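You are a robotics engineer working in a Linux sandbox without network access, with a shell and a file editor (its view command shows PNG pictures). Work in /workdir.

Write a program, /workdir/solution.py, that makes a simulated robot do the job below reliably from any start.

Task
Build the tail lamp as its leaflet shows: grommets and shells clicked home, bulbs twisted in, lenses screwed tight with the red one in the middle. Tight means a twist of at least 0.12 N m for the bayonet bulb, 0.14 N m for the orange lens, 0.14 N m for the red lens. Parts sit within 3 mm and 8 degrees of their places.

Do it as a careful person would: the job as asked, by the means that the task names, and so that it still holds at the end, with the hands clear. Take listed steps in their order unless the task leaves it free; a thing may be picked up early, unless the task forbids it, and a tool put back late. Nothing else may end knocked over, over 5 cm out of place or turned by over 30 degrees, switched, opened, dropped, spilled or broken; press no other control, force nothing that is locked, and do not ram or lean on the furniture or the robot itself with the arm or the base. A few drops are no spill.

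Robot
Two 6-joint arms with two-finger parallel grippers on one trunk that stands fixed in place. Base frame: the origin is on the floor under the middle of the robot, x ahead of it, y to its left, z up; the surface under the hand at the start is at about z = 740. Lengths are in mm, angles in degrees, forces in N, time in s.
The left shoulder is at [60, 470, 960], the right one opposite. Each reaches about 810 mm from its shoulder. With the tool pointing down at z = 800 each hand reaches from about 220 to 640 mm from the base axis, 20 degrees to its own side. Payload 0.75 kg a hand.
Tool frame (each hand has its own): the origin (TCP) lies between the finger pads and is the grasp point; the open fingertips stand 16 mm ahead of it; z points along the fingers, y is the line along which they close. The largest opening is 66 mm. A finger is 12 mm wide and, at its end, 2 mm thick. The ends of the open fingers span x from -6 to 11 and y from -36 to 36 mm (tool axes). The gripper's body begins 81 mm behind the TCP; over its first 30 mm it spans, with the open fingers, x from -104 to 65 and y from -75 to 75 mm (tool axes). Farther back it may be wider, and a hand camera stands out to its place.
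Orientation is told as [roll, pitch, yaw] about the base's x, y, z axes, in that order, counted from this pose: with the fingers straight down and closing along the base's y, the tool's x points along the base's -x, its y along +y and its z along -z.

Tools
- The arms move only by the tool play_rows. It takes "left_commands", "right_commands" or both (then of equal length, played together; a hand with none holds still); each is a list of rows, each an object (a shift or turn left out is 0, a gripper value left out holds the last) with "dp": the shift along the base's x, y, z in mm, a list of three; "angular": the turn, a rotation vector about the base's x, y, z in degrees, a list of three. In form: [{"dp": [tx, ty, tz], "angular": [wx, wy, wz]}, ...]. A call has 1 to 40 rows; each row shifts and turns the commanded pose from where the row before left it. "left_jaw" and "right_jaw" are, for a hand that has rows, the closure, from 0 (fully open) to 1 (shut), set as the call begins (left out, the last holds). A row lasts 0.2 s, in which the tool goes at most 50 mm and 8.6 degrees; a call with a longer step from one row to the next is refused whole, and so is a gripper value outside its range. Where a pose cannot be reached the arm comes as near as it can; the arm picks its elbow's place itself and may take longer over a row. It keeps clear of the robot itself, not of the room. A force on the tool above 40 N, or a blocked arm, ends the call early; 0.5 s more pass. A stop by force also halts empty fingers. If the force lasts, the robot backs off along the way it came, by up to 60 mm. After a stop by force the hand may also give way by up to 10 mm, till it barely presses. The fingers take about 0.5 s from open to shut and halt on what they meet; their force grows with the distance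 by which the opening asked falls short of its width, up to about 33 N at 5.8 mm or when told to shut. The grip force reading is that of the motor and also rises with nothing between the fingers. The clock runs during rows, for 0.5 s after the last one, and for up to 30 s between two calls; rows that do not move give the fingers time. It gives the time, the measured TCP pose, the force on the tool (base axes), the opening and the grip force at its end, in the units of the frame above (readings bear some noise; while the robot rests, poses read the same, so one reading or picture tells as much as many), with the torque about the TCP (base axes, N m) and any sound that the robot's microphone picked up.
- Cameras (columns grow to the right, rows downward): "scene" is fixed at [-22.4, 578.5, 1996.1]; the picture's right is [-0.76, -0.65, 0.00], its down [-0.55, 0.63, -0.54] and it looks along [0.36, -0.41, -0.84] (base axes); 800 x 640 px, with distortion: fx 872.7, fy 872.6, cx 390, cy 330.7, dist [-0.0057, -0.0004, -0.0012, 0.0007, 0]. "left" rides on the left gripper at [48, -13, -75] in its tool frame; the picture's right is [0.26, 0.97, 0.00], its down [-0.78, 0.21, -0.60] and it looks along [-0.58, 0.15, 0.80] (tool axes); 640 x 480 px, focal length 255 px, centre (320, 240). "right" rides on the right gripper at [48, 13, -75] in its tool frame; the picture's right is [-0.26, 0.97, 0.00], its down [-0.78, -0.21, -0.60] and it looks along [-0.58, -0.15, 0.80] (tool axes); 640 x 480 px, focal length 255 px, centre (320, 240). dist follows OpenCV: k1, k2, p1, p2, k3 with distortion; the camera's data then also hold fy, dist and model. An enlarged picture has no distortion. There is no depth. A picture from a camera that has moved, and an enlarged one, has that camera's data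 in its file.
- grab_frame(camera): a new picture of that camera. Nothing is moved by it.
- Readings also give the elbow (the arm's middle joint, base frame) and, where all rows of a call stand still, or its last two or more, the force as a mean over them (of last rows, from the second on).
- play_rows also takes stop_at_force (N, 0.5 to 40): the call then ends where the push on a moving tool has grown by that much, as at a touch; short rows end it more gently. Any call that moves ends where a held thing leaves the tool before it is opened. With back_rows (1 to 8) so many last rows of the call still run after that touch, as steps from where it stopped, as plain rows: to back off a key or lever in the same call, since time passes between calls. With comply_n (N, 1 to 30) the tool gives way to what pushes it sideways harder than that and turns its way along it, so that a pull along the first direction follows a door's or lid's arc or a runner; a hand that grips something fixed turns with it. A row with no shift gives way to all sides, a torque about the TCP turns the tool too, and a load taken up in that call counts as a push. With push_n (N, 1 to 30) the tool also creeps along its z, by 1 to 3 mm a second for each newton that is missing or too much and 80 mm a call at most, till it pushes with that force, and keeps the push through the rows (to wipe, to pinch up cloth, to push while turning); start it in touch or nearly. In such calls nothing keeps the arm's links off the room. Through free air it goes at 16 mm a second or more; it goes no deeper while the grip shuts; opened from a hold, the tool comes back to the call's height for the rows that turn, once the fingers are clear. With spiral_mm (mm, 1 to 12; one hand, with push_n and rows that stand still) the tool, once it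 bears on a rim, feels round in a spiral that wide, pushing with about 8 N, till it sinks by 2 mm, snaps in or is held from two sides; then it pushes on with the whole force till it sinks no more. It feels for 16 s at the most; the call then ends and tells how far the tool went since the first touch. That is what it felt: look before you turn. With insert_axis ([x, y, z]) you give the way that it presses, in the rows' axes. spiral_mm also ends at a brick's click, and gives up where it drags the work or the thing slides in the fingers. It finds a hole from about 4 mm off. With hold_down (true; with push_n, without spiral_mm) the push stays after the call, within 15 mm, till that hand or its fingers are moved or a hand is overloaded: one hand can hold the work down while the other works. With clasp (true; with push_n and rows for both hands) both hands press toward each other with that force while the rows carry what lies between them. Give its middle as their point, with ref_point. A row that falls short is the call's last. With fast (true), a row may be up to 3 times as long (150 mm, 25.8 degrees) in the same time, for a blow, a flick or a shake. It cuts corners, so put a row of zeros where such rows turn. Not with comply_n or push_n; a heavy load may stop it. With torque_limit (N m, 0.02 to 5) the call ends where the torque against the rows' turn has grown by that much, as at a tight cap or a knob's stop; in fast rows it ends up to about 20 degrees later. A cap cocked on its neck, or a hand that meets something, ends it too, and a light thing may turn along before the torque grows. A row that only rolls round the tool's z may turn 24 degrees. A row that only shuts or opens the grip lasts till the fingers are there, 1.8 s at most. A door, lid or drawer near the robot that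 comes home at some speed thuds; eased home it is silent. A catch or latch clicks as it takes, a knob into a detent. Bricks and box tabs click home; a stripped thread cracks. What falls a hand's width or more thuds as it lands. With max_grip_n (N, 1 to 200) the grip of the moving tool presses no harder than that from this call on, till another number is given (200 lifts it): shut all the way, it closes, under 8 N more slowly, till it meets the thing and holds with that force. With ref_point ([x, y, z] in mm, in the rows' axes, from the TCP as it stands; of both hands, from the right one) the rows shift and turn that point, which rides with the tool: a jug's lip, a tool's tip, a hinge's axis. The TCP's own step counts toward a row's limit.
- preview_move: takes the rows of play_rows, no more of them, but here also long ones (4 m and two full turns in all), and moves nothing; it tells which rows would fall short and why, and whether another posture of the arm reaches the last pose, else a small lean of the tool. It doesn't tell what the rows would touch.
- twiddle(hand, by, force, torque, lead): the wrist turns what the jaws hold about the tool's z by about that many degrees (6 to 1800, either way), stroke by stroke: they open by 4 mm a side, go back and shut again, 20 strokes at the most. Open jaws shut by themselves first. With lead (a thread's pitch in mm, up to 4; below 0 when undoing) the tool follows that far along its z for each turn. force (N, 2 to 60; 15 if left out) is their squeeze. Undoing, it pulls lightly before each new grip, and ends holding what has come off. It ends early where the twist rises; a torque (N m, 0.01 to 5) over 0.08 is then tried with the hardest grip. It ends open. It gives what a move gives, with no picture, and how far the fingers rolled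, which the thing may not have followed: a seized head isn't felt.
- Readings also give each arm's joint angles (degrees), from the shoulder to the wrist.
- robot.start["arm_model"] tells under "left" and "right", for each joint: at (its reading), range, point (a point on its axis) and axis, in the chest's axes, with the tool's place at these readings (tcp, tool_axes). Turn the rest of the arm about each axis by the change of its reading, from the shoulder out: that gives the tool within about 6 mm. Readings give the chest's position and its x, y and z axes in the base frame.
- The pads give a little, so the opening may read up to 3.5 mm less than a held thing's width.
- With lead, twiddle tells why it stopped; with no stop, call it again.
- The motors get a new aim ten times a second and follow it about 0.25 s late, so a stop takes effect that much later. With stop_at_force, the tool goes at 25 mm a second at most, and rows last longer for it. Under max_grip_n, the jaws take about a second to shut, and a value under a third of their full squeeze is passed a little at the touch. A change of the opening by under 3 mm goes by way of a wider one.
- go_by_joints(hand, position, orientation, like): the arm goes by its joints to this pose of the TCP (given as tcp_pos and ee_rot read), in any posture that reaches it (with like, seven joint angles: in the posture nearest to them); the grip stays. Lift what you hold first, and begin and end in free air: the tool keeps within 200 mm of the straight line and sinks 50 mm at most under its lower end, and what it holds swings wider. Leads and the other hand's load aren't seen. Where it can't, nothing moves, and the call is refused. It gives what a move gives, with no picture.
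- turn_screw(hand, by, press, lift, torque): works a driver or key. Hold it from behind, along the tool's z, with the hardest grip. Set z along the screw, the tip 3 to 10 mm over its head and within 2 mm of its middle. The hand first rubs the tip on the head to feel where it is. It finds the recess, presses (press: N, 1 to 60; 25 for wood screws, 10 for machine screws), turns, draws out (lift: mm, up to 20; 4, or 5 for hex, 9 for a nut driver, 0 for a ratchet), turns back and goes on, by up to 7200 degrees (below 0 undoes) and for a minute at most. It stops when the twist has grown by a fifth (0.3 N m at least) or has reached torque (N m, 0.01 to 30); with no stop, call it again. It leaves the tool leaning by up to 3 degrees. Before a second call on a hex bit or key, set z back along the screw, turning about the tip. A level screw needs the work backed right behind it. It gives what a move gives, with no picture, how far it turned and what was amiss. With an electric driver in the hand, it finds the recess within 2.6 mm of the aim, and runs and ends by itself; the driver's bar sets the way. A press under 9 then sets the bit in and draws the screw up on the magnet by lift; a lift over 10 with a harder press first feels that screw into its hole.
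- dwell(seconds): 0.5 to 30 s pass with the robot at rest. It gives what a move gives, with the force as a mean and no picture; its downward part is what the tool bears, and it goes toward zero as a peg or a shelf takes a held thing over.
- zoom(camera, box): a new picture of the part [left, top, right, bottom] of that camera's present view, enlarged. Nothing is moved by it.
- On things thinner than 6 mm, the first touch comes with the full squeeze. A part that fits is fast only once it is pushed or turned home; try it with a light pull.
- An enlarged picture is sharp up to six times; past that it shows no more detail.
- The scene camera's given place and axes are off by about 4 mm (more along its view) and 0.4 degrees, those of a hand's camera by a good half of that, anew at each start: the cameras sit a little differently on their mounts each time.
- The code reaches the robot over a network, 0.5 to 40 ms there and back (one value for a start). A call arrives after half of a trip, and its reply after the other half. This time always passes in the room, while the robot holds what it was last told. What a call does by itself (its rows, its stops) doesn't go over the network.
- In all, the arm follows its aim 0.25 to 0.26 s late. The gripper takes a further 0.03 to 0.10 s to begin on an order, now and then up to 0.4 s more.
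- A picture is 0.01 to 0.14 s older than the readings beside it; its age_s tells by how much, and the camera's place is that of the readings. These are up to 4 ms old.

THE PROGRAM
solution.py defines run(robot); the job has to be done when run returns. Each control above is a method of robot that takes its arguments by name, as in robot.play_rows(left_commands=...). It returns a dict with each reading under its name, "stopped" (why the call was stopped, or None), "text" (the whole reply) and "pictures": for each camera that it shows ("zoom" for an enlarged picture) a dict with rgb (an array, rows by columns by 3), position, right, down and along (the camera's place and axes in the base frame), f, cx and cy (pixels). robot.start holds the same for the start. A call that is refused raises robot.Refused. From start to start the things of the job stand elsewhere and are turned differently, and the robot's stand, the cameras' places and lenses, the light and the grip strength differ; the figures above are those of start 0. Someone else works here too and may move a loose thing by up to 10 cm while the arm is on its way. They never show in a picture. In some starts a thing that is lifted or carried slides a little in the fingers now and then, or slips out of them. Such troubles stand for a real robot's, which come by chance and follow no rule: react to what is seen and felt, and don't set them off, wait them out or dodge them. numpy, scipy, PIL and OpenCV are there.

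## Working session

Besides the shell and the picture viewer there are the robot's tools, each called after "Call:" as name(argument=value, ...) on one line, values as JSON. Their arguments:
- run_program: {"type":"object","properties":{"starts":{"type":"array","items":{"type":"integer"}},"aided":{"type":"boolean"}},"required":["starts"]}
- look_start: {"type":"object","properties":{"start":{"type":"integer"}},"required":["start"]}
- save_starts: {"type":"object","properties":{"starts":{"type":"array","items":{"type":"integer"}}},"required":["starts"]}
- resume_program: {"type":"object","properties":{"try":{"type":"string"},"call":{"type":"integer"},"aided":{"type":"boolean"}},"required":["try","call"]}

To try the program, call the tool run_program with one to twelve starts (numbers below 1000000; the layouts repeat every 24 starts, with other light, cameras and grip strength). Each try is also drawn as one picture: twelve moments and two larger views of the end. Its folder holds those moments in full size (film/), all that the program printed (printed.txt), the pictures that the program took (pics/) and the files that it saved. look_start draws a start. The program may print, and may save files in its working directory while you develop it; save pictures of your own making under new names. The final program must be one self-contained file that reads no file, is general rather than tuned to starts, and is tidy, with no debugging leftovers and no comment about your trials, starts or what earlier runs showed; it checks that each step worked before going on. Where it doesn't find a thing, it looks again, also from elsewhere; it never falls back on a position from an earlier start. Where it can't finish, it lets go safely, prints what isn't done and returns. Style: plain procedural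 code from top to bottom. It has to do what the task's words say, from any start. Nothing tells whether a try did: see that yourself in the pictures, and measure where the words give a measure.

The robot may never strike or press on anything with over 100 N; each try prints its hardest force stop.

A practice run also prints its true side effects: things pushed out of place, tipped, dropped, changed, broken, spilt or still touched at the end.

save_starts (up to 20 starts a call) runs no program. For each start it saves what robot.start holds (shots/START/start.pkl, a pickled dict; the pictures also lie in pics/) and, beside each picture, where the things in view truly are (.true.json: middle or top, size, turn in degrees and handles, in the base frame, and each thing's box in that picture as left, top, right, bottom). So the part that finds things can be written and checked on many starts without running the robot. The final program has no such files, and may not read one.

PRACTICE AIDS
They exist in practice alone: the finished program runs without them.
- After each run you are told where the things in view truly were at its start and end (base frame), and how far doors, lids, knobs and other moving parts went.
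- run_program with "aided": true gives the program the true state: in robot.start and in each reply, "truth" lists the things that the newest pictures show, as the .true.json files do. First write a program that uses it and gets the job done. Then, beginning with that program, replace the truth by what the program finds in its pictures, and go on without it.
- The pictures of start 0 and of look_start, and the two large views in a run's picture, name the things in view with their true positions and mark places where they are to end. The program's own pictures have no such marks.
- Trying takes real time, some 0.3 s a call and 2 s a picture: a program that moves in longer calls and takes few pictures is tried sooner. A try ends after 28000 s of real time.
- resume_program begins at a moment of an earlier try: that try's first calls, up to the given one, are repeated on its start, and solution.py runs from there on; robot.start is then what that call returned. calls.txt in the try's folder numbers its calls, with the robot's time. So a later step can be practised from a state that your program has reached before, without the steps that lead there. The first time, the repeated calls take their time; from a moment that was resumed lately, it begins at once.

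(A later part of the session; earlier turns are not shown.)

```bash
cd /workdir; cat src/a_base.py src/b_vision.py
```

```text
"""Builds the three-lamp tail light: grommets, springs, discs, shells, reflectors, bulbs, lenses.

Lengths are in mm and angles in degrees. The arms' readings are off by a few degrees, so the hand
cameras first calibrate each arm against the base plate; every pose below is then a true one.
"""
import re
from types import SimpleNamespace

import cv2
import numpy as np
from scipy.ndimage import map_coordinates
from scipy.spatial.transform import Rotation

HANDS = ("left", "right")
SIDE = {"left": -1.0, "right": 1.0}
UP = np.array([0.0, 0.0, 1.0])
DOWNWARD = np.diag([-1.0, 1.0, -1.0])
UPPER_ARM, FOREARM, HAND = np.array([59.55, 0.0, 300.0]), 300.0, 199.74
PAD = np.array([3.65, 0.0, 12.0])  # where the fingertips pinch, in tool axes
END = np.array([3.65, 0.0, 15.7])  # where they end
OPENING = 66.0
TABLE, PLATE_TOP = 740.0, 766.0

# Each joint rests off its aim by SAG, give or take PLAY, and yields by 1 / STIFFNESS degrees per N m.
SAG = np.array([0, 1.23, 0.43, 0, 0.08, 0])
PLAY = np.array([0.13, 0.84, 0.35, 0.15, 0.17, 0.14])
STIFFNESS = np.array([5.0, 5.5, 5.0, 3.0, 3.0, 3.0])

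# The estimate holds, per arm, six joint offsets, the shoulder's shift, the camera's shift and turn and
# the shoulder's droop; then the plate's place and yaw.
ARM = {"left": slice(0, 16), "right": slice(16, 32)}
PLATE = slice(32, 36)
ARM_SPREAD = [0.4, 0.4, 0.3, 1.5, 2.5, 2.5, 4, 4, 2, 1.8, 1.8, 1.8, 0.2, 0.2, 0.2, 0.2]
ARM_DRIFT = [0.01, 0.02, 0.02, 0.04, 0.04, 0.04, 0.2, 0.2, 0.2, 0, 0, 0, 0, 0, 0, 0]


class Trouble(Exception):
    """A step that could not be done."""


# ---------------------------------------------------------------- geometry

def rz(angle):
    c, s = np.cos(np.radians(angle)), np.sin(np.radians(angle))
    return np.array([[c, -s, 0], [s, c, 0], [0, 0, 1.0]])


def ry(angle):
    c, s = np.cos(np.radians(angle)), np.sin(np.radians(angle))
    return np.array([[c, 0, s], [0, 1.0, 0], [-s, 0, c]])


def turned(vector):
    return cv2.Rodrigues(np.radians(np.asarray(vector, float)))[0]


def turn_of(matrix):
    return Rotation.from_matrix(matrix).as_rotvec(degrees=True)


def around(angle):
    return (angle + 180) % 360 - 180


def apart(a, b):
    """The level distance between two points."""
    return np.linalg.norm(a[:2] - b[:2])


def attitude(heading, tilt):
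    """Tool axes with the fingers leaning towards the heading and closing level across it."""
    return rz(heading) @ ry(-tilt) @ DOWNWARD


def shoulder(hand):
    return np.array([60.0, -470.0 * SIDE[hand], 960.0])


def bearing(hand, point):
    d = point[:2] - shoulder(hand)[:2]
    return np.degrees(np.arctan2(d[1], d[0]))


def forward(hand, q):
    s = SIDE[hand]
    upper = rz(s * q[0]) @ ry(q[1])
    fore = upper @ ry(q[2])
    axes = fore @ rz(s * q[3]) @ ry(q[4]) @ rz(s * q[5])
    return shoulder(hand) + upper @ UPPER_ARM + fore[:, 2] * FOREARM + axes[:, 2] * HAND, axes


def inverse(hand, tcp, axes):
    s = SIDE[hand]
    wrist = tcp - axes[:, 2] * HAND - shoulder(hand)
    length = np.linalg.norm(UPPER_ARM)
    crank = np.arctan2(UPPER_ARM[0], UPPER_ARM[2])
    bend = np.arccos(np.clip((wrist @ wrist - length ** 2 - FOREARM ** 2) / (2 * length * FOREARM), -1, 1))
    lean = np.arctan2(np.hypot(wrist[0], wrist[1]), wrist[2]) - crank
    lean -= np.arctan2(FOREARM * np.sin(bend), length + FOREARM * np.cos(bend))
    q1, q2, q3 = np.degrees([np.arctan2(wrist[1], wrist[0]), lean, bend + crank])
    m = (rz(q1) @ ry(q2 + q3)).T @ axes
    q4, q5, q6 = np.degrees([np.arctan2(m[1, 2], m[0, 2]), np.arccos(np.clip(m[2, 2], -1, 1)),
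                             np.arctan2(m[2, 1], -m[2, 0])])
    return np.array([s * q1, q2, q3, s * q4, q5, s * q6])


def lever(q):
    """How much more than usual the arm's weight bears on the shoulder."""
    return np.sin(np.radians(q[1] + 11)) + np.sin(np.radians(q[1] + q[2])) - 1.7


def sag(q):
    return SAG + [0, 0.75 * lever(q), 0, 0, 0, 0]


def joint_error(estimate, hand, q):
    """By how much the joints truly stand off their readings q."""
    arm = estimate[ARM[hand]]
    error = arm[:6].copy()
    error[1] += arm[15] * lever(q)
    return error


def true_pose(estimate, hand, q):
    tcp, axes = forward(hand, q + joint_error(estimate, hand, q))
    return tcp + estimate[ARM[hand]][6:9], axes


def joints_for(w, hand, point, heading, tilt, tip=PAD):
    """The readings at which the tool's point tip truly is at point."""
    axes = attitude(heading, tilt)
    q = inverse(hand, point - axes @ tip - w.estimate[ARM[hand]][6:9], axes)
    return q - joint_error(w.estimate, hand, q)


def tip_place(w, hand, tip=PAD, q=None):
    tcp, axes = true_pose(w.estimate, hand, w.arm[hand].q if q is None else q)
    return tcp + axes @ tip


def jacobian(function, x, step=1e-3):
    here = function(x)
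    return np.array([(function(x + d) - here) / step for d in np.eye(len(x)) * step]).T


def on_plate(w, x, y, z):
    plate = w.estimate[PLATE]
    return plate[:3] + rz(plate[3]) @ [x, y, z]


# ---------------------------------------------------------------- moving

def read_pose(reply, hand):
    axes = Rotation.from_euler("xyz", reply[hand + "_ee_rot"], degrees=True).as_matrix() @ DOWNWARD
    return np.array(reply[hand + "_tcp_pos"], float), axes


def note(w, reply):
    """Takes over the readings and the sounds of a reply."""
    for hand in HANDS:
        arm = w.arm[hand]
        arm.pose = read_pose(reply, hand)
        arm.q = inverse(hand, *arm.pose)
        arm.gap = reply[hand + "_finger_gap"]
        arm.load = reply[hand + "_contact_force"][2]
        arm.twist = reply[hand + "_moment"][2]
    for sound in re.findall("snap|pop", str(reply.get("heard"))):
        w.snaps += sound == "snap"
        w.popped = max(w.popped + (1 if sound == "pop" else -1), 0)


def new_world(robot):
    w = SimpleNamespace(robot=robot, arm={}, snaps=0, popped=0, loose=[], built=[], holders=[], working=None)
    w.estimate = np.r_[np.zeros(32), 500.0, 0.0, PLATE_TOP, 0.0]
    w.spread = np.diag(np.r_[ARM_SPREAD, ARM_SPREAD, 100, 100, 0.3, 10] ** 2)
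    for hand in HANDS:
        tcp, axes = read_pose(robot.start, hand)
        camera = robot.start["pictures"][hand]
        w.arm[hand] = SimpleNamespace(aim=None, ahead=np.zeros(6), heading=0.0, tilt=0.0, held=None,
                                      f=camera["f"], centre=np.array([camera["cx"], camera["cy"]]),
                                      mount=(axes.T @ (camera["position"] - tcp), axes.T @ camera_axes(camera)))
    note(w, robot.start)
    return w


def aim_of(w, hand):
    return inverse(hand, *w.arm[hand].aim)


def take_aim(w, hand):
    """Sets the arm's aim outright to where it stands in free air; rows only tell changes of the aim."""
    arm = w.arm[hand]
    q = arm.q - sag(arm.q)
    arm.aim, arm.ahead = forward(hand, q), np.zeros(6)
    angles = Rotation.from_matrix(arm.aim[1] @ DOWNWARD).as_euler("xyz", degrees=True)
    try:
        note(w, w.robot.go_by_joints(hand=hand, position=arm.aim[0].tolist(), orientation=angles.tolist(),
                                     like=np.insert(q, 2, 0).tolist()))
    except w.robot.Refused:
        pass


def send(w, hand, aims, **options):
    """Plays the rows that lead the aim through these joint angles."""
    arm = w.arm[hand]
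    poses = [arm.aim]
    for q in aims:
        (place, axes), (goal, goal_axes) = poses[-1], forward(hand, q)
        turn = turn_of(goal_axes @ axes.T)
        count = 1 + int(max(np.linalg.norm(goal - place) / 48, np.linalg.norm(turn) / 8.3))
        poses += [(place + (goal - place) * k / count, turned(turn * k / count) @ axes) for k in range(1, count + 1)]
    for first in range(0, len(poses) - 1, 40):
        leg = poses[first:first + 41]
        rows = [{"dp": (b[0] - a[0]).tolist(), "angular": turn_of(b[1] @ a[1].T).tolist()} for a, b in zip(leg, leg[1:])]
        reply = w.robot.play_rows(**{hand + "_commands": rows}, **options)
        note(w, reply)
        arm.aim = leg[-1]
        if reply["stopped"]:
            axes = true_pose(w.estimate, hand, arm.q)[1]
            arm.aim = forward(hand, arm.q - sag(arm.q))
            arm.heading = bearing(hand, arm.pose[0]) + around(np.degrees(np.arctan2(-axes[0, 1], axes[1, 1]))
                                                              - bearing(hand, arm.pose[0]))
            arm.tilt = np.degrees(np.arctan2(-axes[2, 0], -axes[2, 2]))
            raise Trouble(reply["stopped"])


def yielding(w, hand, force, tip=PAD):
    """By how much the joints' aims must lead for tip to bear down with this force."""
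    slope = jacobian(lambda q: tip_place(w, hand, tip, q), w.arm[hand].q)
    return -force * np.degrees(slope[2]) / 1000 / STIFFNESS


def follow(w, hand, path, speed, lead=0, **options):
    """Leads the joints gently along a fine path, each aimed ahead by its play; speed is in mm a row."""
    arm = w.arm[hand]
    poses = [forward(hand, q) for q in path]
    cost = [max(np.linalg.norm(b[0] - a[0]) / speed, np.linalg.norm(turn_of(b[1] @ a[1].T)) / 5.5, abs(step).max() / 9)
            for a, b, step in zip(poses, poses[1:], np.diff(path, axis=0))]
    clock = np.r_[0, np.cumsum(np.array(cost) + 1e-6)]
    count = int(clock[-1]) + 5
    pace = np.minimum(np.minimum(np.arange(1, count + 1) / 3, np.arange(count, 0, -1) ** 1.5 / 8), 1)
    rows = np.array([np.interp(np.r_[0, np.cumsum(pace)] / pace.sum() * clock[-1], clock, q) for q in path.T]).T
    aims = []
    for q, step in zip(rows[1:], np.diff(rows, axis=0)):
        arm.ahead = np.where(abs(step) > 0.01, np.sign(step), arm.ahead)
        aims.append(q - sag(q) + arm.ahead * PLAY + lead)
    send(w, hand, aims, **options)


def straight(w, hand, start, goal, tip):
    """The joint path that takes tip along a straight line between two (point, heading, tilt) poses."""
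    poses = np.linspace(np.r_[tuple(start)], np.r_[tuple(goal)], 16)
    return np.array([joints_for(w, hand, pose[:3], *pose[3:], tip) for pose in poses])


def straight_from_here(w, hand, goal, tip):
    arm = w.arm[hand]
    path = straight(w, hand, (tip_place(w, hand, tip), arm.heading, arm.tilt), goal, tip)
    return path + np.outer(np.linspace(1, 0, len(path)), arm.q - path[0])


def within_reach(q):
    return q[1] < 68.5 and 33 < q[2] < 160 and 14 < q[4] < 118 and abs(q[3]) < 125 and abs(q[5]) < 165


def reaching(w, hand, point, heading, tilt, tip):
    """The pose, with as much more tilt as the arm needs to get there."""
    while tilt < 65 and joints_for(w, hand, point, heading, tilt, tip)[2] < 32:
        tilt += 1
    return point, heading, tilt


def glide(w, hand, point, tip=PAD, speed=8, lean=None, **options):
    """Moves the tool's point tip slowly straight to point, changing to the heading and tilt in lean."""
    arm = w.arm[hand]
    goal = reaching(w, hand, point, *(lean or (arm.heading, arm.tilt)), tip)
    follow(w, hand, straight_from_here(w, hand, goal, tip), speed, **options)
    arm.heading, arm.tilt = goal[1:]


def carry(w, hand, point, heading, tilt, tip=PAD, level=865, **options):
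    """Moves tip up to the level, across by the joints, and down to point."""
    arm, here = w.arm[hand], tip_place(w, hand, tip)
    lifted = reaching(w, hand, np.r_[here[:2], max(here[2], level)], arm.heading, arm.tilt, tip)
    above = reaching(w, hand, np.r_[point[:2], max(point[2], level)], heading, tilt, tip)
    up, down = straight_from_here(w, hand, lifted, tip), straight(w, hand, above, (point, heading, tilt), tip)
    across = np.linspace(up[-1], down[0], 32)
    for q in across[1:-1]:
        place = tip_place(w, hand, tip, q)
        q[1] -= np.degrees(max(level - place[2], 0) / np.linalg.norm((place - shoulder(hand))[:2]))
    follow(w, hand, np.vstack([up, across, down]), 28, **options)
    arm.heading, arm.tilt = heading, tilt


def nudge(w, hand, shift, tip=PAD):
    """Shifts tip a little with the shoulder and the wrist, which answer best to small steps."""
    arm = w.arm[hand]
    slope = jacobian(lambda q: tip_place(w, hand, tip, q), arm.q)
    free = [1, 3, 4] if shift[2] else [3, 4]
    step = np.zeros(6)
    step[free] = np.linalg.solve(slope[:len(free), free], shift[:len(free)])
    ahead = np.where(abs(step) > 0.05, np.sign(step), arm.ahead)
    aim = aim_of(w, hand) + (ahead - arm.ahead) * PLAY * [0, 1, 0, 0.6, 0.6, 0]
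    arm.ahead = ahead
    count = 1 + int(np.linalg.norm(shift) / 2)
    send(w, hand, aim + np.outer(np.arange(1, count + 1) / count, step))


def approach(w, hand, point, tip=PAD, within=0.6):
    """Lowers tip onto point in short steps, mending its side error on the way; fails if it bears on something."""
    arm = w.arm[hand]
    if tip_place(w, hand, tip)[2] > point[2] + 13:
        glide(w, hand, point + 8 * UP, tip)
    for step in range(14):
        error = point - tip_place(w, hand, tip)
        aside = np.linalg.norm(error[:2])
        if arm.load > 6 or aside > 15:
            return False
        if aside < within * (1 + step / 12) and error[2] > -1.2:
            break
        down = max(0.6 * error[2], -3.5) if error[2] < -1.2 and aside < 2 - error[2] / 2 else 0
        nudge(w, hand, np.r_[0.8 * error[:2] * (aside > within / 2), down], tip)
    return True


def push(w, hand, force, tip=PAD):
    """Bears down on what tip touches by so many newtons more, without a side load."""
    send(w, hand, aim_of(w, hand) + np.outer([1 / 3, 2 / 3, 1], yielding(w, hand, force, tip)))


def jaw(hand, gap):
    return {hand + "_jaw": float(np.clip(1 - gap / OPENING, 0, 1))}


def slacken(w, hand, rows=1, **options):
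    """Aims the shoulder at where it stands, so that it neither presses nor creeps."""
    arm, aim = w.arm[hand], aim_of(w, hand)
    aim[1], arm.ahead[1] = (arm.q - sag(arm.q))[1], 0
    send(w, hand, [aim] * rows, **options)


# ---------------------------------------------------------------- seeing
# A model is a table of edge samples: place (3), direction (3), outward normal (3) and the sign of the
# change in brightness along that normal (0 where it may be either).

FINGER_HULLS = [[[8.4, -0.2, 15.7], [-1.1, -0.2, 15.7], [8.4, 2.2, 15.7], [-1.1, 2.2, 15.7],
                 [-28, 7, -58], [-28, 30, -58], [21, 28, -44], [21, 5, -44]],
                [[21, 5, -42], [21, 28, -42], [28, 5, -50], [28, 27, -50],
                 [20, 7, -72], [20, 30, -72], [-20, 7, -72], [-20, 30, -72]]]
SOCKETS = (82.0, 0.0, -82.0)
HOLES = (136.0, -136.0)


def camera_axes(picture):
    u, _, v = np.linalg.svd(np.array([picture["right"], picture["down"], picture["along"]]).T)
    return u @ v


def mount_pose(w, estimate, hand):
    """The camera's true place and axes in the tool frame."""
    arm, (place, axes) = estimate[ARM[hand]], w.arm[hand].mount
    return place + arm[9:12], turned(arm[12:15]) @ axes


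def camera_pose(w, estimate, view):
    tcp, tool = true_pose(estimate, view.hand, view.q)
    place, axes = mount_pose(w, estimate, view.hand)
    return tcp + tool @ place, tool @ axes


def seen_from(camera, place, axes):
    """The pose of a thing in the camera's frame."""
    return camera[1].T @ (place - camera[0]), camera[1].T @ axes


def pixels(view, points):
    return points[..., :2] / np.maximum(points[..., 2:], 1) * view.f + view.centre


def look(w, hand, box=None):
    """A picture of the hand's camera, or of a part of it, with the fingers masked."""
    if box is None:
        picture = w.robot.grab_frame(camera=hand)["pictures"][hand]
    else:
        picture = w.robot.zoom(camera=hand, box=box)["pictures"]["zoom"]
    arm = w.arm[hand]
    tool = camera_axes(picture) @ arm.mount[1].T
    view = SimpleNamespace(hand=hand, gap=arm.gap, rgb=picture["rgb"], f=picture["f"],
                           centre=np.array([picture["cx"], picture["cy"]]) - 0.5,
                           q=inverse(hand, picture["position"] - tool @ arm.mount[0], tool))
    view.image = cv2.GaussianBlur(view.rgb.astype(np.float32), (0, 0), 0.7)
    view.mask = finger_mask(w, view)
    return view


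def finger_mask(w, view):
    place, axes = mount_pose(w, w.estimate, view.hand)
    mask = np.zeros(view.rgb.shape[:2], np.uint8)
    for side in (-1, 1):
        for hull in FINGER_HULLS:
            corners = pixels(view, ((np.array(hull) + [0, view.gap / 2, 0]) * [1, side, 1] - place) @ axes)
            cv2.fillConvexPoly(mask, cv2.convexHull(corners.astype(np.int32)), 1)
    return cv2.dilate(mask, np.ones((11, 11))) > 0


def circle(centre, radius, sign, count=48):
    angle = (np.arange(count) + 0.5) * 2 * np.pi / count
    normal = np.c_[np.cos(angle), np.sin(angle), 0 * angle]
    return np.c_[centre + radius * normal, np.cross(UP, normal), normal, np.full(count, sign)]


def line(a, b, normal, sign, count):
    a, b = np.array(a, float), np.array(b, float)
    share = (np.arange(count)[:, None] + 0.5) / count
    return np.c_[a + share * (b - a), np.tile(np.r_[(b - a) / np.linalg.norm(b - a), normal, sign], (count, 1))]


def flanks(centre, radius, low, high, sign, eye, count=6):
    """The two outlines of an upright cylinder."""
    d = eye[:2] - centre[:2]
    out = []
    for side in (-1, 1):
        angle = np.arctan2(d[1], d[0]) + side * np.arccos(min(radius / np.linalg.norm(d), 1))
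        normal = np.array([np.cos(angle), np.sin(angle), 0])
        out.append(line(np.r_[centre[:2], low] + radius * normal, np.r_[centre[:2], high] + radius * normal,
                        normal, sign, count))
    return np.vstack(out)


def hidden(points, eye, tubes, boxes=()):
    """Which points lie behind upright tubes (x, y, inner and outer radius, bottom, top) or boxes."""
    ray = eye - points
    ray[abs(ray) < 1e-9] = 1e-9
    clear = 0.3 / np.linalg.norm(ray, axis=1)
    out = np.zeros(len(points), bool)
    for x, y, inner, outer, bottom, top in tubes:
        a, b = (bottom + 0.05 - points[:, 2]) / ray[:, 2], (top - 0.05 - points[:, 2]) / ray[:, 2]
        enter, leave = np.maximum(np.minimum(a, b), clear), np.minimum(np.maximum(a, b), 1)
        off = points[:, :2] - [x, y]
        nearest = np.clip(-(off * ray[:, :2]).sum(1) / (ray[:, :2] ** 2).sum(1), enter, leave)
        r0, r1, r2 = (np.linalg.norm(off + t[:, None] * ray[:, :2], axis=1) for t in (nearest, enter, leave))
        out |= (leave > enter) & (r0 < outer - 0.05) & (np.maximum(r1, r2) > inner + 0.05)
    for low, high in boxes:
        a, b = (np.array(low) + 0.05 - points) / ray, (np.array(high) - 0.05 - points) / ray
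        out |= np.maximum(np.minimum(a, b).max(1), clear) < np.minimum(np.maximum(a, b).min(1), 1)
    return out


def projected(view, samples, pose):
    """Pixels and picture normals of the samples, and which of them are in sight."""
    points = samples[:, :3] @ pose[1].T + pose[0]
    at = pixels(view, points)
    along = pixels(view, points + 0.05 * samples[:, 3:6] @ pose[1].T) - at
    normal = np.c_[along[:, 1], -along[:, 0]] / (np.linalg.norm(along, axis=1)[:, None] + 1e-12)
    outward = pixels(view, points + 0.05 * samples[:, 6:9] @ pose[1].T) - at
    normal *= np.sign((outward * normal).sum(1) + 1e-12)[:, None]
    size = np.array(view.mask.shape[::-1])
    inside = np.clip(at, 0, size - 1).astype(int)
    sight = (points[:, 2] > 5) & (at > 3).all(1) & (at < size - 4).all(1) & ~view.mask[inside[:, 1], inside[:, 0]]
    return at, normal, sight


def find_edges(view, at, normal, sign, reach):
    """The offset along each normal to the most likely edge, and its weight."""
    steps = np.arange(-reach - 1, reach + 1.01, 0.5)
    across = np.c_[-normal[:, 1], normal[:, 0]][:, None]
    spots = (at[:, None] + steps[None, :, None] * normal[:, None]).astype(np.float32)
    profile = sum(cv2.remap(view.image, (spots + k * across).astype(np.float32), None, cv2.INTER_LINEAR,
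                            borderMode=cv2.BORDER_REPLICATE) for k in (-1, 0, 1)) / 3
    change = (profile[:, 2:] - profile[:, :-2]) / (2 * np.sqrt(profile.mean((1, 2), keepdims=True) + 4))
    slope = np.where(sign[:, None] == 0, np.sqrt((change ** 2).mean(2)), change.mean(2) * sign[:, None])
    steps = steps[1:-1]
    peak = (slope[:, 1:-1] >= slope[:, 2:]) & (slope[:, 1:-1] > slope[:, :-2])
    score = peak * np.minimum(slope[:, 1:-1], 1) * np.exp(-0.85 * (steps[1:-1] / reach) ** 2)
    best, row = score.argmax(1) + 1, np.arange(len(at))
    a, b, c = slope[row, best - 1], slope[row, best], slope[row, best + 1]
    offset = steps[best] + np.clip(0.25 * (a - c) / np.minimum(a - 2 * b + c, -1e-6), -0.5, 0.5)
    return offset, (score.max(1) > 0.08) * np.clip(b / 0.6, 0, 1)


def fit(view, model, pose_of, mean, spread, reaches, start=None):
    """Fits parameters with a Gaussian prior to the edges; gives them, their spread and the share found."""
    x, prior = (mean if start is None else start).copy(), np.linalg.inv(spread)
    for reach in reaches:
        pose = pose_of(x)
        samples = model(-pose[1].T @ pose[0])
        at, normal, sight = projected(view, samples, pose)
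        if sight.sum() < 12:
            return mean, spread, 0.0
        samples, at, normal = samples[sight], at[sight], normal[sight]
        offset, weight = find_edges(view, at, normal, samples[:, 9], reach)

        def shift(v):
            place, axes = pose_of(v)
            return (pixels(view, samples[:, :3] @ axes.T + place) * normal).sum(1)

        slope, step, miss = jacobian(shift, x), np.zeros(len(x)), offset
        for scale in (reach / 2, reach / 3, reach / 4):
            trust = weight / (1 + (miss / scale) ** 2) / (reach / 2) ** 2
            information = prior + slope.T @ (slope * trust[:, None])
            step = np.linalg.solve(information, slope.T @ (trust * offset) + prior @ (mean - x))
            miss = offset - slope @ step
        x += step
    return x, np.linalg.inv(information), float(np.mean((weight > 0.2) & (abs(miss) < reach / 2)))


# ---------------------------------------------------------------- calibrating

def finger_model(w, view):
    camera = w.arm[view.hand].mount[0]
    out = []
    for side in (-1, 1):
        near, far, root, outer, ridge = (np.array([x, side * (view.gap / 2 + y), z]) for x, y, z in (
            (8.43, -0.24, 15.66), (-1.14, -0.24, 15.66), (-21.84, 5.47, -42), (8.43, 2.2, 15.66), (17.64, 22, -30)))
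        out.append(line(outer + 0.04 * (ridge - outer), ridge, [0, side, 0], 1, 20))
        if view.gap / 2 - side * camera[1] > 12:
            out.append(line(0.8 * near + 0.2 * far, 0.2 * near + 0.8 * far, UP, 1, 8))
            out.append(line(far + 0.04 * (root - far), root, [-1, 0, 0.3], 1, 20))
    return np.vstack(out)


def calibrate_camera(w, view, reaches):
    """Learns from the fingers' outlines how the camera sits on the hand."""
    bare = SimpleNamespace(**{**vars(view), "mask": np.zeros_like(view.mask)})
    samples = finger_model(w, view)
    estimate, spread, found = fit(bare, lambda eye: samples,
                                  lambda x: seen_from(mount_pose(w, x, view.hand), np.zeros(3), np.eye(3)),
                                  w.estimate, w.spread, reaches)
    if found > 0.5:
        w.estimate, w.spread = estimate, spread
        view.mask = finger_mask(w, view)
    return found


def plate_model(eye, built=()):
    """The plate's edges in its own frame, less those behind the tubes in built."""
    out, tubes, boxes = [], list(built), [([-34.9, -155, -3.3], [34.9, 155, 0])]
    for s in (-1, 1):
        z = -3.3 * (s * eye[0] > 35)
        out.append(line([s * 34.87, -155, z], [s * 34.87, 155, z], [s, 0, 0], 1, 70))
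        z = -3.3 * (s * eye[1] > 155)
        out.append(line([-35, s * 154.95, z], [35, s * 154.95, z], [0, s, 0], 1, 20))
        out.append(circle([0, s * 136, 0], 6.37, 0, 16))
        for y in (-41, 41):
            out.append(line([s * 30, y - 6, 3], [s * 30, y + 6, 3], [-s, 0, 0], -1, 8))
            out += [line([s * 31, y + k * 7, 3], [s * 46, y + k * 7, 3], [0, k, 0], -1, 8)
                    for k in (-1, 1) if k * (eye[1] - y) < 7]
            boxes.append(([s * 38.5 - 8.5, y - 6.7, -20], [s * 38.5 + 8.5, y + 6.7, 2.7]))
    for y in SOCKETS:
        centre = np.array([0, y, 0.0])
        flange = circle([0, y, 3.72], 12.5, -1, 36)
        out += [circle([0, y, 8.34], 22.06, 1), flanks(centre, 2.03, 14, 22, 0, eye),
                flange[flange[:, 6:9] @ (eye - centre) < 0.1 * np.linalg.norm(eye - centre)]]
        tubes += [(0, y, 22.06, 24.6, 0, 8.34), (0, y, -1, 12.5, 0, 3.72), (0, y, -1, 6.2, 0, 12),
                  (0, y, -1, 1.8, 0, 26)]
    samples = np.vstack(out)
    return samples[~hidden(samples[:, :3], eye, tubes, boxes)]


def gradient_field(view, blur):
    """Brightness gradients, with strong and weak edges counting about alike."""
    grey = cv2.GaussianBlur(np.sqrt(view.image.mean(2) + 4), (0, 0), blur)
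    field = np.dstack([cv2.Sobel(grey, -1, 1, 0), cv2.Sobel(grey, -1, 0, 1)]) / 8
    return field / (np.linalg.norm(field, axis=2, keepdims=True) + 0.25) * ~view.mask[..., None]


def search_plate(w, view, field, yaws, span):
    """The best estimate among plate poses on a grid round the present one."""
    camera, plate = camera_pose(w, w.estimate, view), w.estimate[PLATE]
    grid = np.stack(np.meshgrid(*[np.arange(-span, span + 1, 3.0)] * 2, [0.0]), -1).reshape(-1, 3)
    best, estimate = -np.inf, w.estimate.copy()
    for yaw in plate[3] + yaws:
        pose = seen_from(camera, plate[:3], rz(yaw))
        samples = plate_model(-pose[1].T @ pose[0])
        samples = samples[samples[:, 9] != 0][::2]
        normal = projected(view, samples, pose)[1] * samples[:, 9:]
        at = pixels(view, (grid @ camera[1])[:, None] + (samples[:, :3] @ pose[1].T + pose[0]))
        score = (cv2.remap(field, at.astype(np.float32), None, cv2.INTER_LINEAR) * normal).sum((1, 2))
        if score.max() > best:
            best, estimate[PLATE] = score.max(), np.r_[plate[:3] + grid[score.argmax()], yaw]
    return estimate


def sight_plate(w, view, reaches, start=None):
    """Improves the estimate of the arm and the plate by one picture; gives the share of edges found."""
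    size, plate, held = len(w.estimate), w.estimate[PLATE], w.arm[view.hand].held
    cover = w.built + ([thing(held.kind, tip_place(w, view.hand, held.tip))] if held else [])
    built = [tube_round(thing(part.kind, (part.place - plate[:3]) @ rz(plate[3])), 1) for part in cover]

    def pose_of(x):
        place, axes = camera_pose(w, x, view)
        camera = place + x[size:size + 3], turned(x[size + 3:]) @ axes
        return seen_from(camera, x[PLATE][:3], rz(x[PLATE][3]))

    spread = np.diag(np.r_[np.zeros(size), [0.2] * 3, [0.12] * 3] ** 2)
    spread[:size, :size] = w.spread
    spread[ARM[view.hand], ARM[view.hand]] += np.diag(ARM_DRIFT) ** 2
    x, spread, found = fit(view, lambda eye: plate_model(eye, built), pose_of, np.r_[w.estimate, np.zeros(6)],
                           spread, reaches, None if start is None else np.r_[start, np.zeros(6)])
    if found > 0.55:
        w.estimate, w.spread = x[:size], spread[:size, :size]
    return found


def calibrate(w, hand):
    """Shows the plate to one hand's camera from several sides."""
    side = -SIDE[hand]
    point = np.array([430.0, side * 70, 930.0])
    carry(w, hand, point, bearing(hand, point) + side * 30, 20, **jaw(hand, OPENING))
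    view = look(w, hand)
    calibrate_camera(w, view, (12, 8, 5, 3, 2))
    span = 120 if w.spread[PLATE, PLATE][0, 0] > 900 else 36
    start = search_plate(w, view, gradient_field(view, 2.0), np.arange(-12, 13, 3.0), span)
    found = sight_plate(w, view, (10, 8, 8, 5, 5, 3, 3, 2), start)
    if found <= 0.55:
        raise Trouble("the base plate was not found")
    for x, y, z, swing, tilt, gap in ((-15, 90, 75, 60, 0, 54), (-15, 110, 55, -55, 0, 60), (0, -60, 60, 0, 35, 66),
                                      (-10, 20, 50, 30, 25, 54)):
        point = on_plate(w, x, side * y, z)
        carry(w, hand, point, bearing(hand, point) + side * swing, tilt, level=835, **jaw(hand, gap))
        view = look(w, hand)
        calibrate_camera(w, view, (3, 2, 2))
        sight_plate(w, view, (12, 8, 8, 5, 3, 2, 2))


def park(w, hand):
    point = np.array([300.0, -SIDE[hand] * 420, 930.0])
    carry(w, hand, point, bearing(hand, point), 0, level=880)


def call_on(w, hand):
    """Clears the way for this hand."""
    if w.working not in (None, hand):
        park(w, w.working)
    w.working = hand
```

```bash
cd /workdir; cat src/c_parts.py src/d_plan.py src/e_find.py
```

```text
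# ---------------------------------------------------------------- the parts
# Heights count from a part's underside, and those on the plate from the plate's top.
#   width: the opening read when it is held; grip: where it is pinched; stands: where its underside may lie loose
#   entry: where it first meets what guides it; free: where it may be let go; seat: where it ends
#   bodies: convex outlines as (radius, height) corners; rings: edges on top; tubes: what hides other edges
#   sunk: how much of it is hidden at its seat; vague: by what share its outline may seem too wide or narrow
#   colour: bounds of its brightness, log(red / green) and log(green / blue), all against the table's grey

GROMMET = SimpleNamespace(
    name="grommet", radius=11, height=16, width=20.6, grip=11.5, stands=(750, TABLE), entry=0, free=-2.5, seat=-4,
    bodies=[[(11, 4.3), (11, 14), (8.8, 16)]], rings=[(3, 16, 1)], tubes=[],
    sunk=4.5, vague=0.04, count=2, colour=[(0, 0.6), (-0.15, 0.15), (-0.2, 0.2)])
SPRING = SimpleNamespace(
    name="spring", radius=8.7, height=14, width=15.7, grip=9.5, stands=(748, TABLE), entry=12, free=7.5, seat=3.8,
    bodies=[[(8.55, 0.8), (8.55, 13.2)]], rings=[(7, 13.25, 0)], tubes=[],
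    sunk=0, vague=0.04, count=3, colour=[(0.2, 1.2), (-0.1, 0.25), (-0.1, 0.45)])
DISC = SimpleNamespace(
    name="rivet disc", radius=13, height=6, width=24.4, grip=2.5, stands=(756, 748, TABLE), entry=26, free=21, seat=17.8,
    bodies=[[(12.4, 0), (12.9, 0.6), (12.9, 5.2), (12.1, 6)]], rings=[(2.5, 6, 0)], tubes=[],
    sunk=0, vague=0.005, count=3, colour=[(0.1, 1.1), (0.08, 0.6), (-0.1, 0.45)])
SHELL = SimpleNamespace(
    name="shell", radius=15.5, height=39, width=30, grip=21, stands=(748, TABLE), entry=24, free=2, seat=0,
    bodies=[[(15.55, 0), (15.55, 25.8), (14.3, 26.9)], [(10.05, 27), (10.05, 38), (9.5, 38.8)]],
    rings=[(15.55, 25.8, 0), (8.65, 38.8, 0)], tubes=[(-1, 9.6, 27, 38), (-1, 15.1, 0, 25.5)],
    sunk=3, vague=0.005, count=3, colour=[(0.2, 1.4), (-0.12, 0.2), (-0.12, 0.3)])
REFLECTOR = SimpleNamespace(
    name="reflector", radius=21.5, height=14, width=41.3, grip=10, stands=(TABLE,), entry=39, free=34.5, seat=27,
    bodies=[[(21.55, 0), (21.55, 13.75)]], rings=[(21.55, 13.75, -1), (20.3, 13.75, 1), (10.65, 1.5, 0)],
    tubes=[(20.5, 21.3, 0, 13.5)], sunk=0, vague=0.005, count=3, colour=[(0.35, 1.6), (-0.1, 0.1), (-0.15, 0.15)])
BULB = SimpleNamespace(
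    name="bulb", radius=9.5, height=37, width=17.2, grip=26, stands=(744, TABLE), entry=39, free=33, seat=25,
    bodies=[[(7.5, 0), (7.5, 17.1)], [(7.5, 17.1), (9.5, 22.8), (9.45, 28.8), (6.4, 34.4), (2, 36.9)]], rings=[],
    tubes=[(-1, 7.2, 0, 16.8)], sunk=15, vague=0.015, count=3, colour=[(0.65, 1.5), (-0.08, 0.16), (-0.1, 0.35)])
ORANGE_LENS = SimpleNamespace(
    name="orange lens", radius=28.5, height=68, width=55.6, grip=44, stands=(TABLE,), entry=8.5, free=5.5, seat=4,
    bodies=[[(28, 0), (28, 53), (26.3, 58.4), (22.6, 63.4), (17.2, 66.3), (9, 67.8)]], rings=[], tubes=[],
    sunk=4, vague=0.005, count=2, colour=[(0.3, 1.1), (0.35, 1.0), (0.6, 4)])
RED_LENS = SimpleNamespace(**{**vars(ORANGE_LENS), "name": "red lens", "count": 1,
                              "colour": [(0.15, 0.9), (0.9, 4), (-0.8, 0.4)]})
LENSES = (ORANGE_LENS, RED_LENS)
KINDS = {"left": (SHELL, DISC, SPRING), "right": (ORANGE_LENS, RED_LENS, REFLECTOR, GROMMET, BULB)}
ALL_KINDS = (ORANGE_LENS, RED_LENS, REFLECTOR, SHELL, DISC, GROMMET, BULB, SPRING)


def thing(kind, place):
    return SimpleNamespace(kind=kind, place=np.array(place, float), merit=2.0)


def tube_round(part, margin):
    return (*part.place[:2], -1, part.kind.radius + margin, part.place[2], part.place[2] + part.kind.height + margin)


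def without(parts, part):
    return [other for other in parts if other is not part]


def outline(profile, eye, count=56):
    """Samples along the silhouette of a convex turned body with these (radius, height) corners."""
    angle = np.arange(48) * np.pi / 24
    points = np.vstack([np.c_[r * np.cos(angle), r * np.sin(angle), z + 0 * angle] for r, z in profile])
    along = points.mean(0) - eye
    axes = np.linalg.svd(along[None])[2]
    flat = (points - eye) @ axes[1:].T / ((points - eye) @ along)[:, None] * (along @ along)
    order = cv2.convexHull(flat.astype(np.float32), returnPoints=False)[:, 0]
    order = np.r_[order, order[0]]
    length = np.r_[0, np.cumsum(np.linalg.norm(np.diff(flat[order], axis=0), axis=1) + 1e-9)]
    at = (np.arange(count) + 0.5) / count * length[-1]
    place = np.array([np.interp(at, length, column) for column in points[order].T]).T
    direction = np.diff(points[order], axis=0)[np.searchsorted(length, at) - 1]
    direction /= np.linalg.norm(direction, axis=1)[:, None] + 1e-9
    normal = np.cross(direction, place - eye)
    normal *= (np.sign((normal * (place - points.mean(0))).sum(1)) / (np.linalg.norm(normal, axis=1) + 1e-9))[:, None]
    return np.c_[place, direction, normal, np.zeros(count)]


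def part_model(kind, eye, sunk=0):
    """The edges of an upright part, in a frame at the middle of its underside, less those in a hole so deep."""
    samples = [outline(body, eye) for body in kind.bodies]
    samples += [circle([0, 0, z], r, sign, int(16 + 1.5 * r)) for r, z, sign in kind.rings]
    samples = np.vstack(samples)
    return samples[~hidden(samples[:, :3], eye, [(0, 0, *tube) for tube in kind.tubes]) & (samples[:, 2] > sunk - 0.01)]


# ---------------------------------------------------------------- planning

def hand_shape(gap):
    """Points on the fingers and the gripper's body, in tool axes from the pinch."""
    share = np.linspace(0, 1, 10)[:, None, None]
    finger = np.vstack([(share * np.array(hull)[first] + (1 - share) * np.array(hull)[second]).reshape(-1, 3)
                        for hull in FINGER_HULLS for first, second in [np.triu_indices(len(hull), 1)]])
    finger = np.unique(finger.round(), axis=0) + [0, gap / 2, 0]
    body = np.mgrid[-104:66:13, -75:76:15, -81:-112:-30].reshape(3, -1).T
    camera = np.mgrid[36:61:12, -26:27:13, -70:-69].reshape(3, -1).T
    return np.vstack([finger, finger * [1, -1, 1], body, camera]) - PAD


def over_plate(w, points, margin):
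    plate = w.estimate[PLATE]
    return (abs((points - plate[:3]) @ rz(plate[3]))[..., :2] < [35 + margin, 155 + margin]).all(-1)


def clearance(w, shape, point, axes):
    """The least room between the hand, pinching at point, and what stands round it."""
    points = point + shape @ axes.T
    least = (points[:, 2] - np.where(over_plate(w, points, 20), PLATE_TOP + 8, TABLE + 15))[shape[:, 2] < -60].min()
    if not over_plate(w, point, 0):
        beside = over_plate(w, points, 0) & (points[:, 2] < PLATE_TOP + 3)
        least = -5 if beside.any() else least
    for other in w.loose + w.built:
        if 8 < apart(other.place, point) < 190:
            aside = np.linalg.norm(points[:, :2] - other.place[:2], axis=1) - other.kind.radius
            least = min(least, np.maximum(aside, points[:, 2] - other.place[2] - other.kind.height).min())
    return least


def open_gap(kind):
    return min(2 * kind.radius + 12, OPENING)


def best_heading(w, hand, kind, place, tilt):
    """The merit and the heading of the best way to hold a part at this place with this tilt."""
    point, shape = place + kind.grip * UP, hand_shape(open_gap(kind))
    best = -np.inf, 0.0
    for swing in sorted(range(-90, 91, 10), key=abs):
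        heading = bearing(hand, point) + swing
        poses = [joints_for(w, hand, point + rise * UP, heading, tilt + more) for rise, more in ((0, 0), (0, -1), (45, -2))]
        ease = min(poses[0][4], 32) / 4 - 8 - max(poses[1][1] - 66, 0) - abs(swing) / 25
        if all(within_reach(q) for q in poses) and 9 + ease > best[0]:
            room = clearance(w, shape, point, attitude(heading, tilt))
            if room > 1.5:
                best = max(best, (min(2 * room - 8, 4 + room / 3, 9) + ease, heading))
    return best


def plan_move(w, hands, parts, goal):
    """The best way for one of the hands to take one of the parts to goal, or None."""
    best = None
    for tilt in range(2, 66, 3):
        for hand in hands:
            cost = tilt / 5 + 0.5 * (hand != w.working)
            least = best.merit + cost if best else -np.inf
            at_goal = best_heading(w, hand, parts[0].kind, goal, tilt)[0] if least < 9 else -np.inf
            for part in parts if at_goal > least else []:
                merit, heading = best_heading(w, hand, part.kind, part.place, tilt)
                if min(merit, at_goal) > least:
                    least = min(merit, at_goal)
                    best = SimpleNamespace(merit=least - cost, hand=hand, part=part, heading=heading, tilt=tilt, goal=goal)
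    return best


def free_spots(w, kind):
    """Bare spots of the table that both hands can reach."""
    spots = [np.array([x, y, TABLE]) for x in (370, 320) for y in (30, 80, -20, -70)]
    spots += [np.array([x, y, TABLE]) for x, y in ((520, -220), (570, -190), (530, -300), (590, -260), (590, -340))]
    return [spot for spot in spots if all(apart(spot, other.place) > kind.radius + other.kind.radius + 32 for other in w.loose)
            and all(apart(spot, place) > kind.radius + 50 for place in w.holders)]


def plan_fetch(w, kind, goal):
    """The next move that brings a part of this kind to goal: straight there, by way of a free spot,
    or by first setting aside what stands in the way."""
    parts = [part for part in w.loose if part.kind is kind]
    best = plan_move(w, HANDS, parts, goal)
    if best:
        return best
    for spot in free_spots(w, kind):
        relay = plan_move(w, HANDS, [thing(kind, spot)], goal) and plan_move(w, HANDS, parts, spot)
        if relay:
            return relay
    for other in w.loose:
        cleared = SimpleNamespace(**{**vars(w), "loose": without(w.loose, other)})
        if other.kind is not kind and min(apart(other.place, part.place) for part in parts) < 160 \
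                and any(plan_move(cleared, HANDS, parts, place) for place in [goal] + free_spots(w, kind)[:1]):
            for spot in free_spots(w, other.kind):
                aside = apart(spot, other.place) > 100 and plan_move(w, HANDS, [other], spot)
                if aside:
                    return aside
    return None


# ---------------------------------------------------------------- finding parts

WIDE = [100, 0, 540, 330]


def close_look(w, hand, point, radius):
    """An enlarged picture of a ball round point."""
    arm = w.arm[hand]
    place = seen_from(camera_pose(w, w.estimate, SimpleNamespace(hand=hand, q=arm.q)), point, np.eye(3))[0]
    half = np.array([4 / 3, 1]) * np.clip(radius * arm.f * np.linalg.norm(place) / place[2] ** 2, 42, 239)
    middle = np.clip(pixels(arm, place), half, [640, 480] - half)
    return look(w, hand, [int(v) for v in np.r_[middle - half, middle + half]])


def edge_field(view, blur):
    """The direction of the edges as a doubled angle, so that light on dark counts like dark on light."""
    image = cv2.GaussianBlur(np.sqrt(view.image + 4), (0, 0), blur)
    gx, gy = cv2.Sobel(image, -1, 1, 0) / 8, cv2.Sobel(image, -1, 0, 1) / 8
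    field = np.dstack([(gx * gx - gy * gy).sum(2), 2 * (gx * gy).sum(2)])
    field /= (gx * gx + gy * gy).sum(2, keepdims=True) + 0.026 / blur ** 2
    return cv2.GaussianBlur(field * ~view.mask[..., None], (0, 0), blur)


def match(view, field, samples, pose, shifts):
    """How well the edges follow the model at each of these shifts, given in the camera's axes."""
    normal = projected(view, samples, pose)[1]
    doubled = np.c_[normal[:, 0] ** 2 - normal[:, 1] ** 2, 2 * normal.prod(1)]
    at = pixels(view, shifts[:, None] + (samples[:, :3] @ pose[1].T + pose[0]))
    return (cv2.remap(field, at.astype(np.float32), None, cv2.INTER_LINEAR) * doubled).sum(2).mean(1)


def standing(part):
    """The model of a part at its place; a bulb stands in a hole of its strip."""
    sunk = 10 if part.kind is BULB and abs(part.place[2] - BULB.stands[0]) < 1 else 0
    return lambda eye: part_model(part.kind, eye, sunk)


def colour_fits(view, camera, part):
    kind, sample = part.kind, view.image[::6, ::6][~view.mask[::6, ::6]]
    grey = sample[(sample.min(1) > 0.62 * sample.max(1)) & (sample.max(1) > 55)]
    top = np.vstack([circle(part.place + UP * kind.height * (0.75 if kind.height > 30 else 0.9), kind.radius * share, 0, 16)
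                     for share in (0.45, 0.75)])
    at = pixels(view, (top[None, :, :3] - camera[0]) @ camera[1]).astype(np.float32)
    colour = np.median(cv2.remap(view.image, at, None, cv2.INTER_LINEAR, borderMode=cv2.BORDER_REPLICATE)[0], axis=0)
    colour = (colour + 1) / (np.median(grey, axis=0) if len(grey) > 50 else 130)
    return all(low < value < high for value, (low, high) in zip([colour.mean(), *-np.diff(np.log(colour))], kind.colour))


def candidates(view, camera, field, kind):
    """The places on the table where the edges best follow this kind of part, the best first."""
    grid = np.mgrid[-15.2:16:1.6, -15.2:16:1.6, 0:1].reshape(3, -1).T
    out = []
    for x, y in np.mgrid[200:860:32, -560:561:32].reshape(2, -1).T:
        part = thing(kind, [x, y, kind.stands[0]])
        pose = seen_from(camera, part.place, np.eye(3))
        near = np.linalg.norm(pose[0]) < min(380, 1.7 * (camera[0][2] - TABLE))
        if near and pose[0][2] > 40 and (abs(pixels(view, pose[0]) - [320, 240]) < [350, 270]).all():
            score = match(view, field, standing(part)(camera[0] - part.place), pose, grid @ camera[1])
            out.append((score.max(), thing(kind, part.place + grid[score.argmax()])))
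    return [(score, part) for score, part in sorted(out, key=lambda pair: -pair[0]) if score > 0.36]


def detect(w, view, kinds):
    """The upright loose parts of these kinds that the picture shows."""
    camera, field = camera_pose(w, w.estimate, view), edge_field(view, 0.8)
    parts = []
    for kind in kinds:
        for score, part in candidates(view, camera, field, kind):
            middle = part.place + UP * kind.height / 2
            if (over_plate(w, part.place, kind.radius / 2) or not colour_fits(view, camera, part)
                    or hidden(middle[None], camera[0], [tube_round(other, 1) for other in parts + w.built])[0]
                    or any(apart(part.place, other.place) < kind.radius + other.kind.radius - 3 for other in parts)):
                continue
            part.place[:2], _, found = fit(view, standing(part), lambda x: seen_from(camera, np.r_[x, part.place[2]], np.eye(3)),
                                           part.place[:2], np.eye(2) * 4, (3, 2, 2))
            part.merit = score + found
            if part.merit > 1.2 and found > 0.55:
                parts.append(part)
    return parts


def take_stock(w, view, kinds):
    """Brings the list of loose parts up to date with a picture."""
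    seen = detect(w, view, kinds)
    for part in sorted(seen, key=lambda part: -part.merit):
        kind = part.kind
        if any(other.kind is kind and apart(part.place, other.place) < 9 for other in w.loose):
            continue
        unseen = [other for other in w.loose if other.kind is kind
                  and all(apart(other.place, shown.place) > 9 for shown in seen)]
        if missing(w, kind) > 0:
            w.loose.append(part)
        elif unseen and part.merit > 1.3:
            nearest = min(unseen, key=lambda other: apart(part.place, other.place))
            if apart(part.place, nearest.place) < 125 or part.merit > nearest.merit:
                w.loose = without(w.loose, nearest) + [part]
        if kind.stands[0] > TABLE:
            w.holders.append(part.place)


def missing(w, kind):
    return kind.count - sum(part.kind is kind for part in w.loose + w.built)


def survey(w, hand, kinds, centre):
    """Looks over this hand's side of the table, outward from centre, till all parts of these kinds are known."""
    call_on(w, hand)
    spots = [np.array([x, -SIDE[hand] * y]) for x in (290.0, 410.0, 540.0, 680.0) for y in (0, 120, 245, 370, 490)]
    for spot in sorted(spots, key=lambda spot: apart(spot, centre)):
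        heading = bearing(hand, spot)
        for tilt in range(0, 45, 5):
            point = np.r_[spot, TABLE + 190] - rz(heading)[:, 0] * 190 * np.tan(np.radians(tilt + 12))
            if within_reach(joints_for(w, hand, point, heading, tilt)):
                carry(w, hand, point, heading, tilt, **jaw(hand, OPENING))
                take_stock(w, look(w, hand, WIDE), [kind for kind in ALL_KINDS if kind in KINDS[hand] or kind in kinds])
                break
        if all(missing(w, kind) <= 0 for kind in kinds):
            return


def settle(view, model, pose_of, spread, trials, shifts, cost):
    """Searches the trial parameters, with shifts of the first three, for the best match and fits from there."""
    still = np.zeros(len(spread))
    scale = view.f / pose_of(still)[0][2]
    field = edge_field(view, max(0.8, 0.3 * scale))
    axes = jacobian(lambda x: pose_of(x)[0], still)[:, :3]
    starts = []
    for trial in trials:
        pose = pose_of(trial)
        score = match(view, field, model(-pose[1].T @ pose[0]), pose, shifts @ axes.T)
        tried = trial + np.c_[shifts, np.zeros((len(shifts), len(spread) - 3))]
        score -= np.linalg.norm(tried * cost, axis=1)
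        starts.append((score.max(), tried[score.argmax()]))
    best = -np.inf, still
    for _, start in sorted(starts, key=lambda pair: -pair[0])[:3]:
        x, _, found = fit(view, model, pose_of, start, np.diag(spread) ** 2,
                          [max(2, round(reach * scale)) for reach in (1.2, 0.9, 0.6, 0.5)])
        pose = pose_of(x)
        merit = found + match(view, field, model(-pose[1].T @ pose[0]), pose, np.zeros((1, 3)))[0] - np.linalg.norm(x * cost)
        best = max(best, (merit, x), key=lambda pair: pair[0])
    return best


def grid(xs, ys, zs):
    return np.stack(np.meshgrid(xs, ys, zs), -1).reshape(-1, 3).astype(float)


def locate(w, hand, part, model):
    """Where a close look shows the part to be, and how well it is seen."""
    kind = part.kind
    view = close_look(w, hand, part.place + UP * kind.height / 2, np.hypot(kind.radius, kind.height / 2) + 10)
    camera, steps = camera_pose(w, w.estimate, view), np.arange(-8.4, 8.5, 0.7)
    merit, shift = settle(view, model, lambda x: seen_from(camera, part.place + x, np.eye(3)), [3, 3, 2], [np.zeros(3)],
                          grid(steps, steps, [0]), 0.004)
    return part.place + shift, merit


def in_tool(held, change=np.zeros(5)):
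    """The held part's pose in tool axes, once it has slid (ahead, aside, up) and leant (ahead, aside) by change."""
    axes = turned([held.roll + change[4], 0, 0]) @ attitude(0, held.tilt + change[3]).T
    before = turned([held.roll, 0, 0]) @ attitude(0, held.tilt).T
    return held.tip + before @ (change[:3] + held.kind.grip * UP) - axes[:, 2] * held.kind.grip, axes


def sight_held(w, hand):
    """Measures how the held part sits in the fingers; gives how far its underside has shifted."""
    held = w.arm[hand].held
    kind, mount = held.kind, mount_pose(w, w.estimate, hand)
    view = close_look(w, hand, tip_place(w, hand, held.tip + in_tool(held)[1][:, 2] * (kind.height / 2 - 3)),
                      np.hypot(kind.radius, kind.height / 2) + 10)

    def pose_of(x):
        place, axes = seen_from(mount, *in_tool(held, x))
        return place, axes * (1 + x[5])

    def model(eye):
        return part_model(kind, eye)

    rolls = (-4, -2, 0, 2, 4) if kind.height > 3 * kind.radius else (-2, 0, 2) if kind.height > 60 else (0,)
    lean = 2.0 if kind.vague < 0.02 else 0.05
    merit, x = settle(view, model, pose_of, [0.8, 0.4, 0.6, lean, lean, kind.vague],
                      [np.array([0, 0, 0, 0, roll, 0]) for roll in rolls],
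                      grid(np.arange(-2, 2.1, 0.5), [-0.4, 0, 0.4], [-1, 0, 1]), [0.01, 0.02, 0.02, 0.004, 0.004, 1])
    far_merit, far = settle(view, model, pose_of, [0.8, 0.4, 2, 2 * lean, lean, kind.vague],
                            [np.array([0, 0, 0, more, roll, 0]) for more in range(-24, 25, 4) for roll in rolls],
                            grid(np.arange(-5, 5.1, 0.7), [0], np.arange(-12, 5, 0.7)), [0.015, 0.02, 0.004, 0.004, 0.004, 1])
    P('held', kind.name, 'near', x[:5], '%.3f %.2f' % (x[5], merit), 'far', far[:5], '%.3f %.2f' % (far[5], far_merit))
    if far_merit > merit + 0.15:
        merit, x = far_merit, far
    if merit < 0.8:
        return 0.0
    before, held.tip = held.tip, in_tool(held, x)[0]
    held.tilt, held.roll = held.tilt + x[3], held.roll + x[4]
    return np.linalg.norm(held.tip - before)
```

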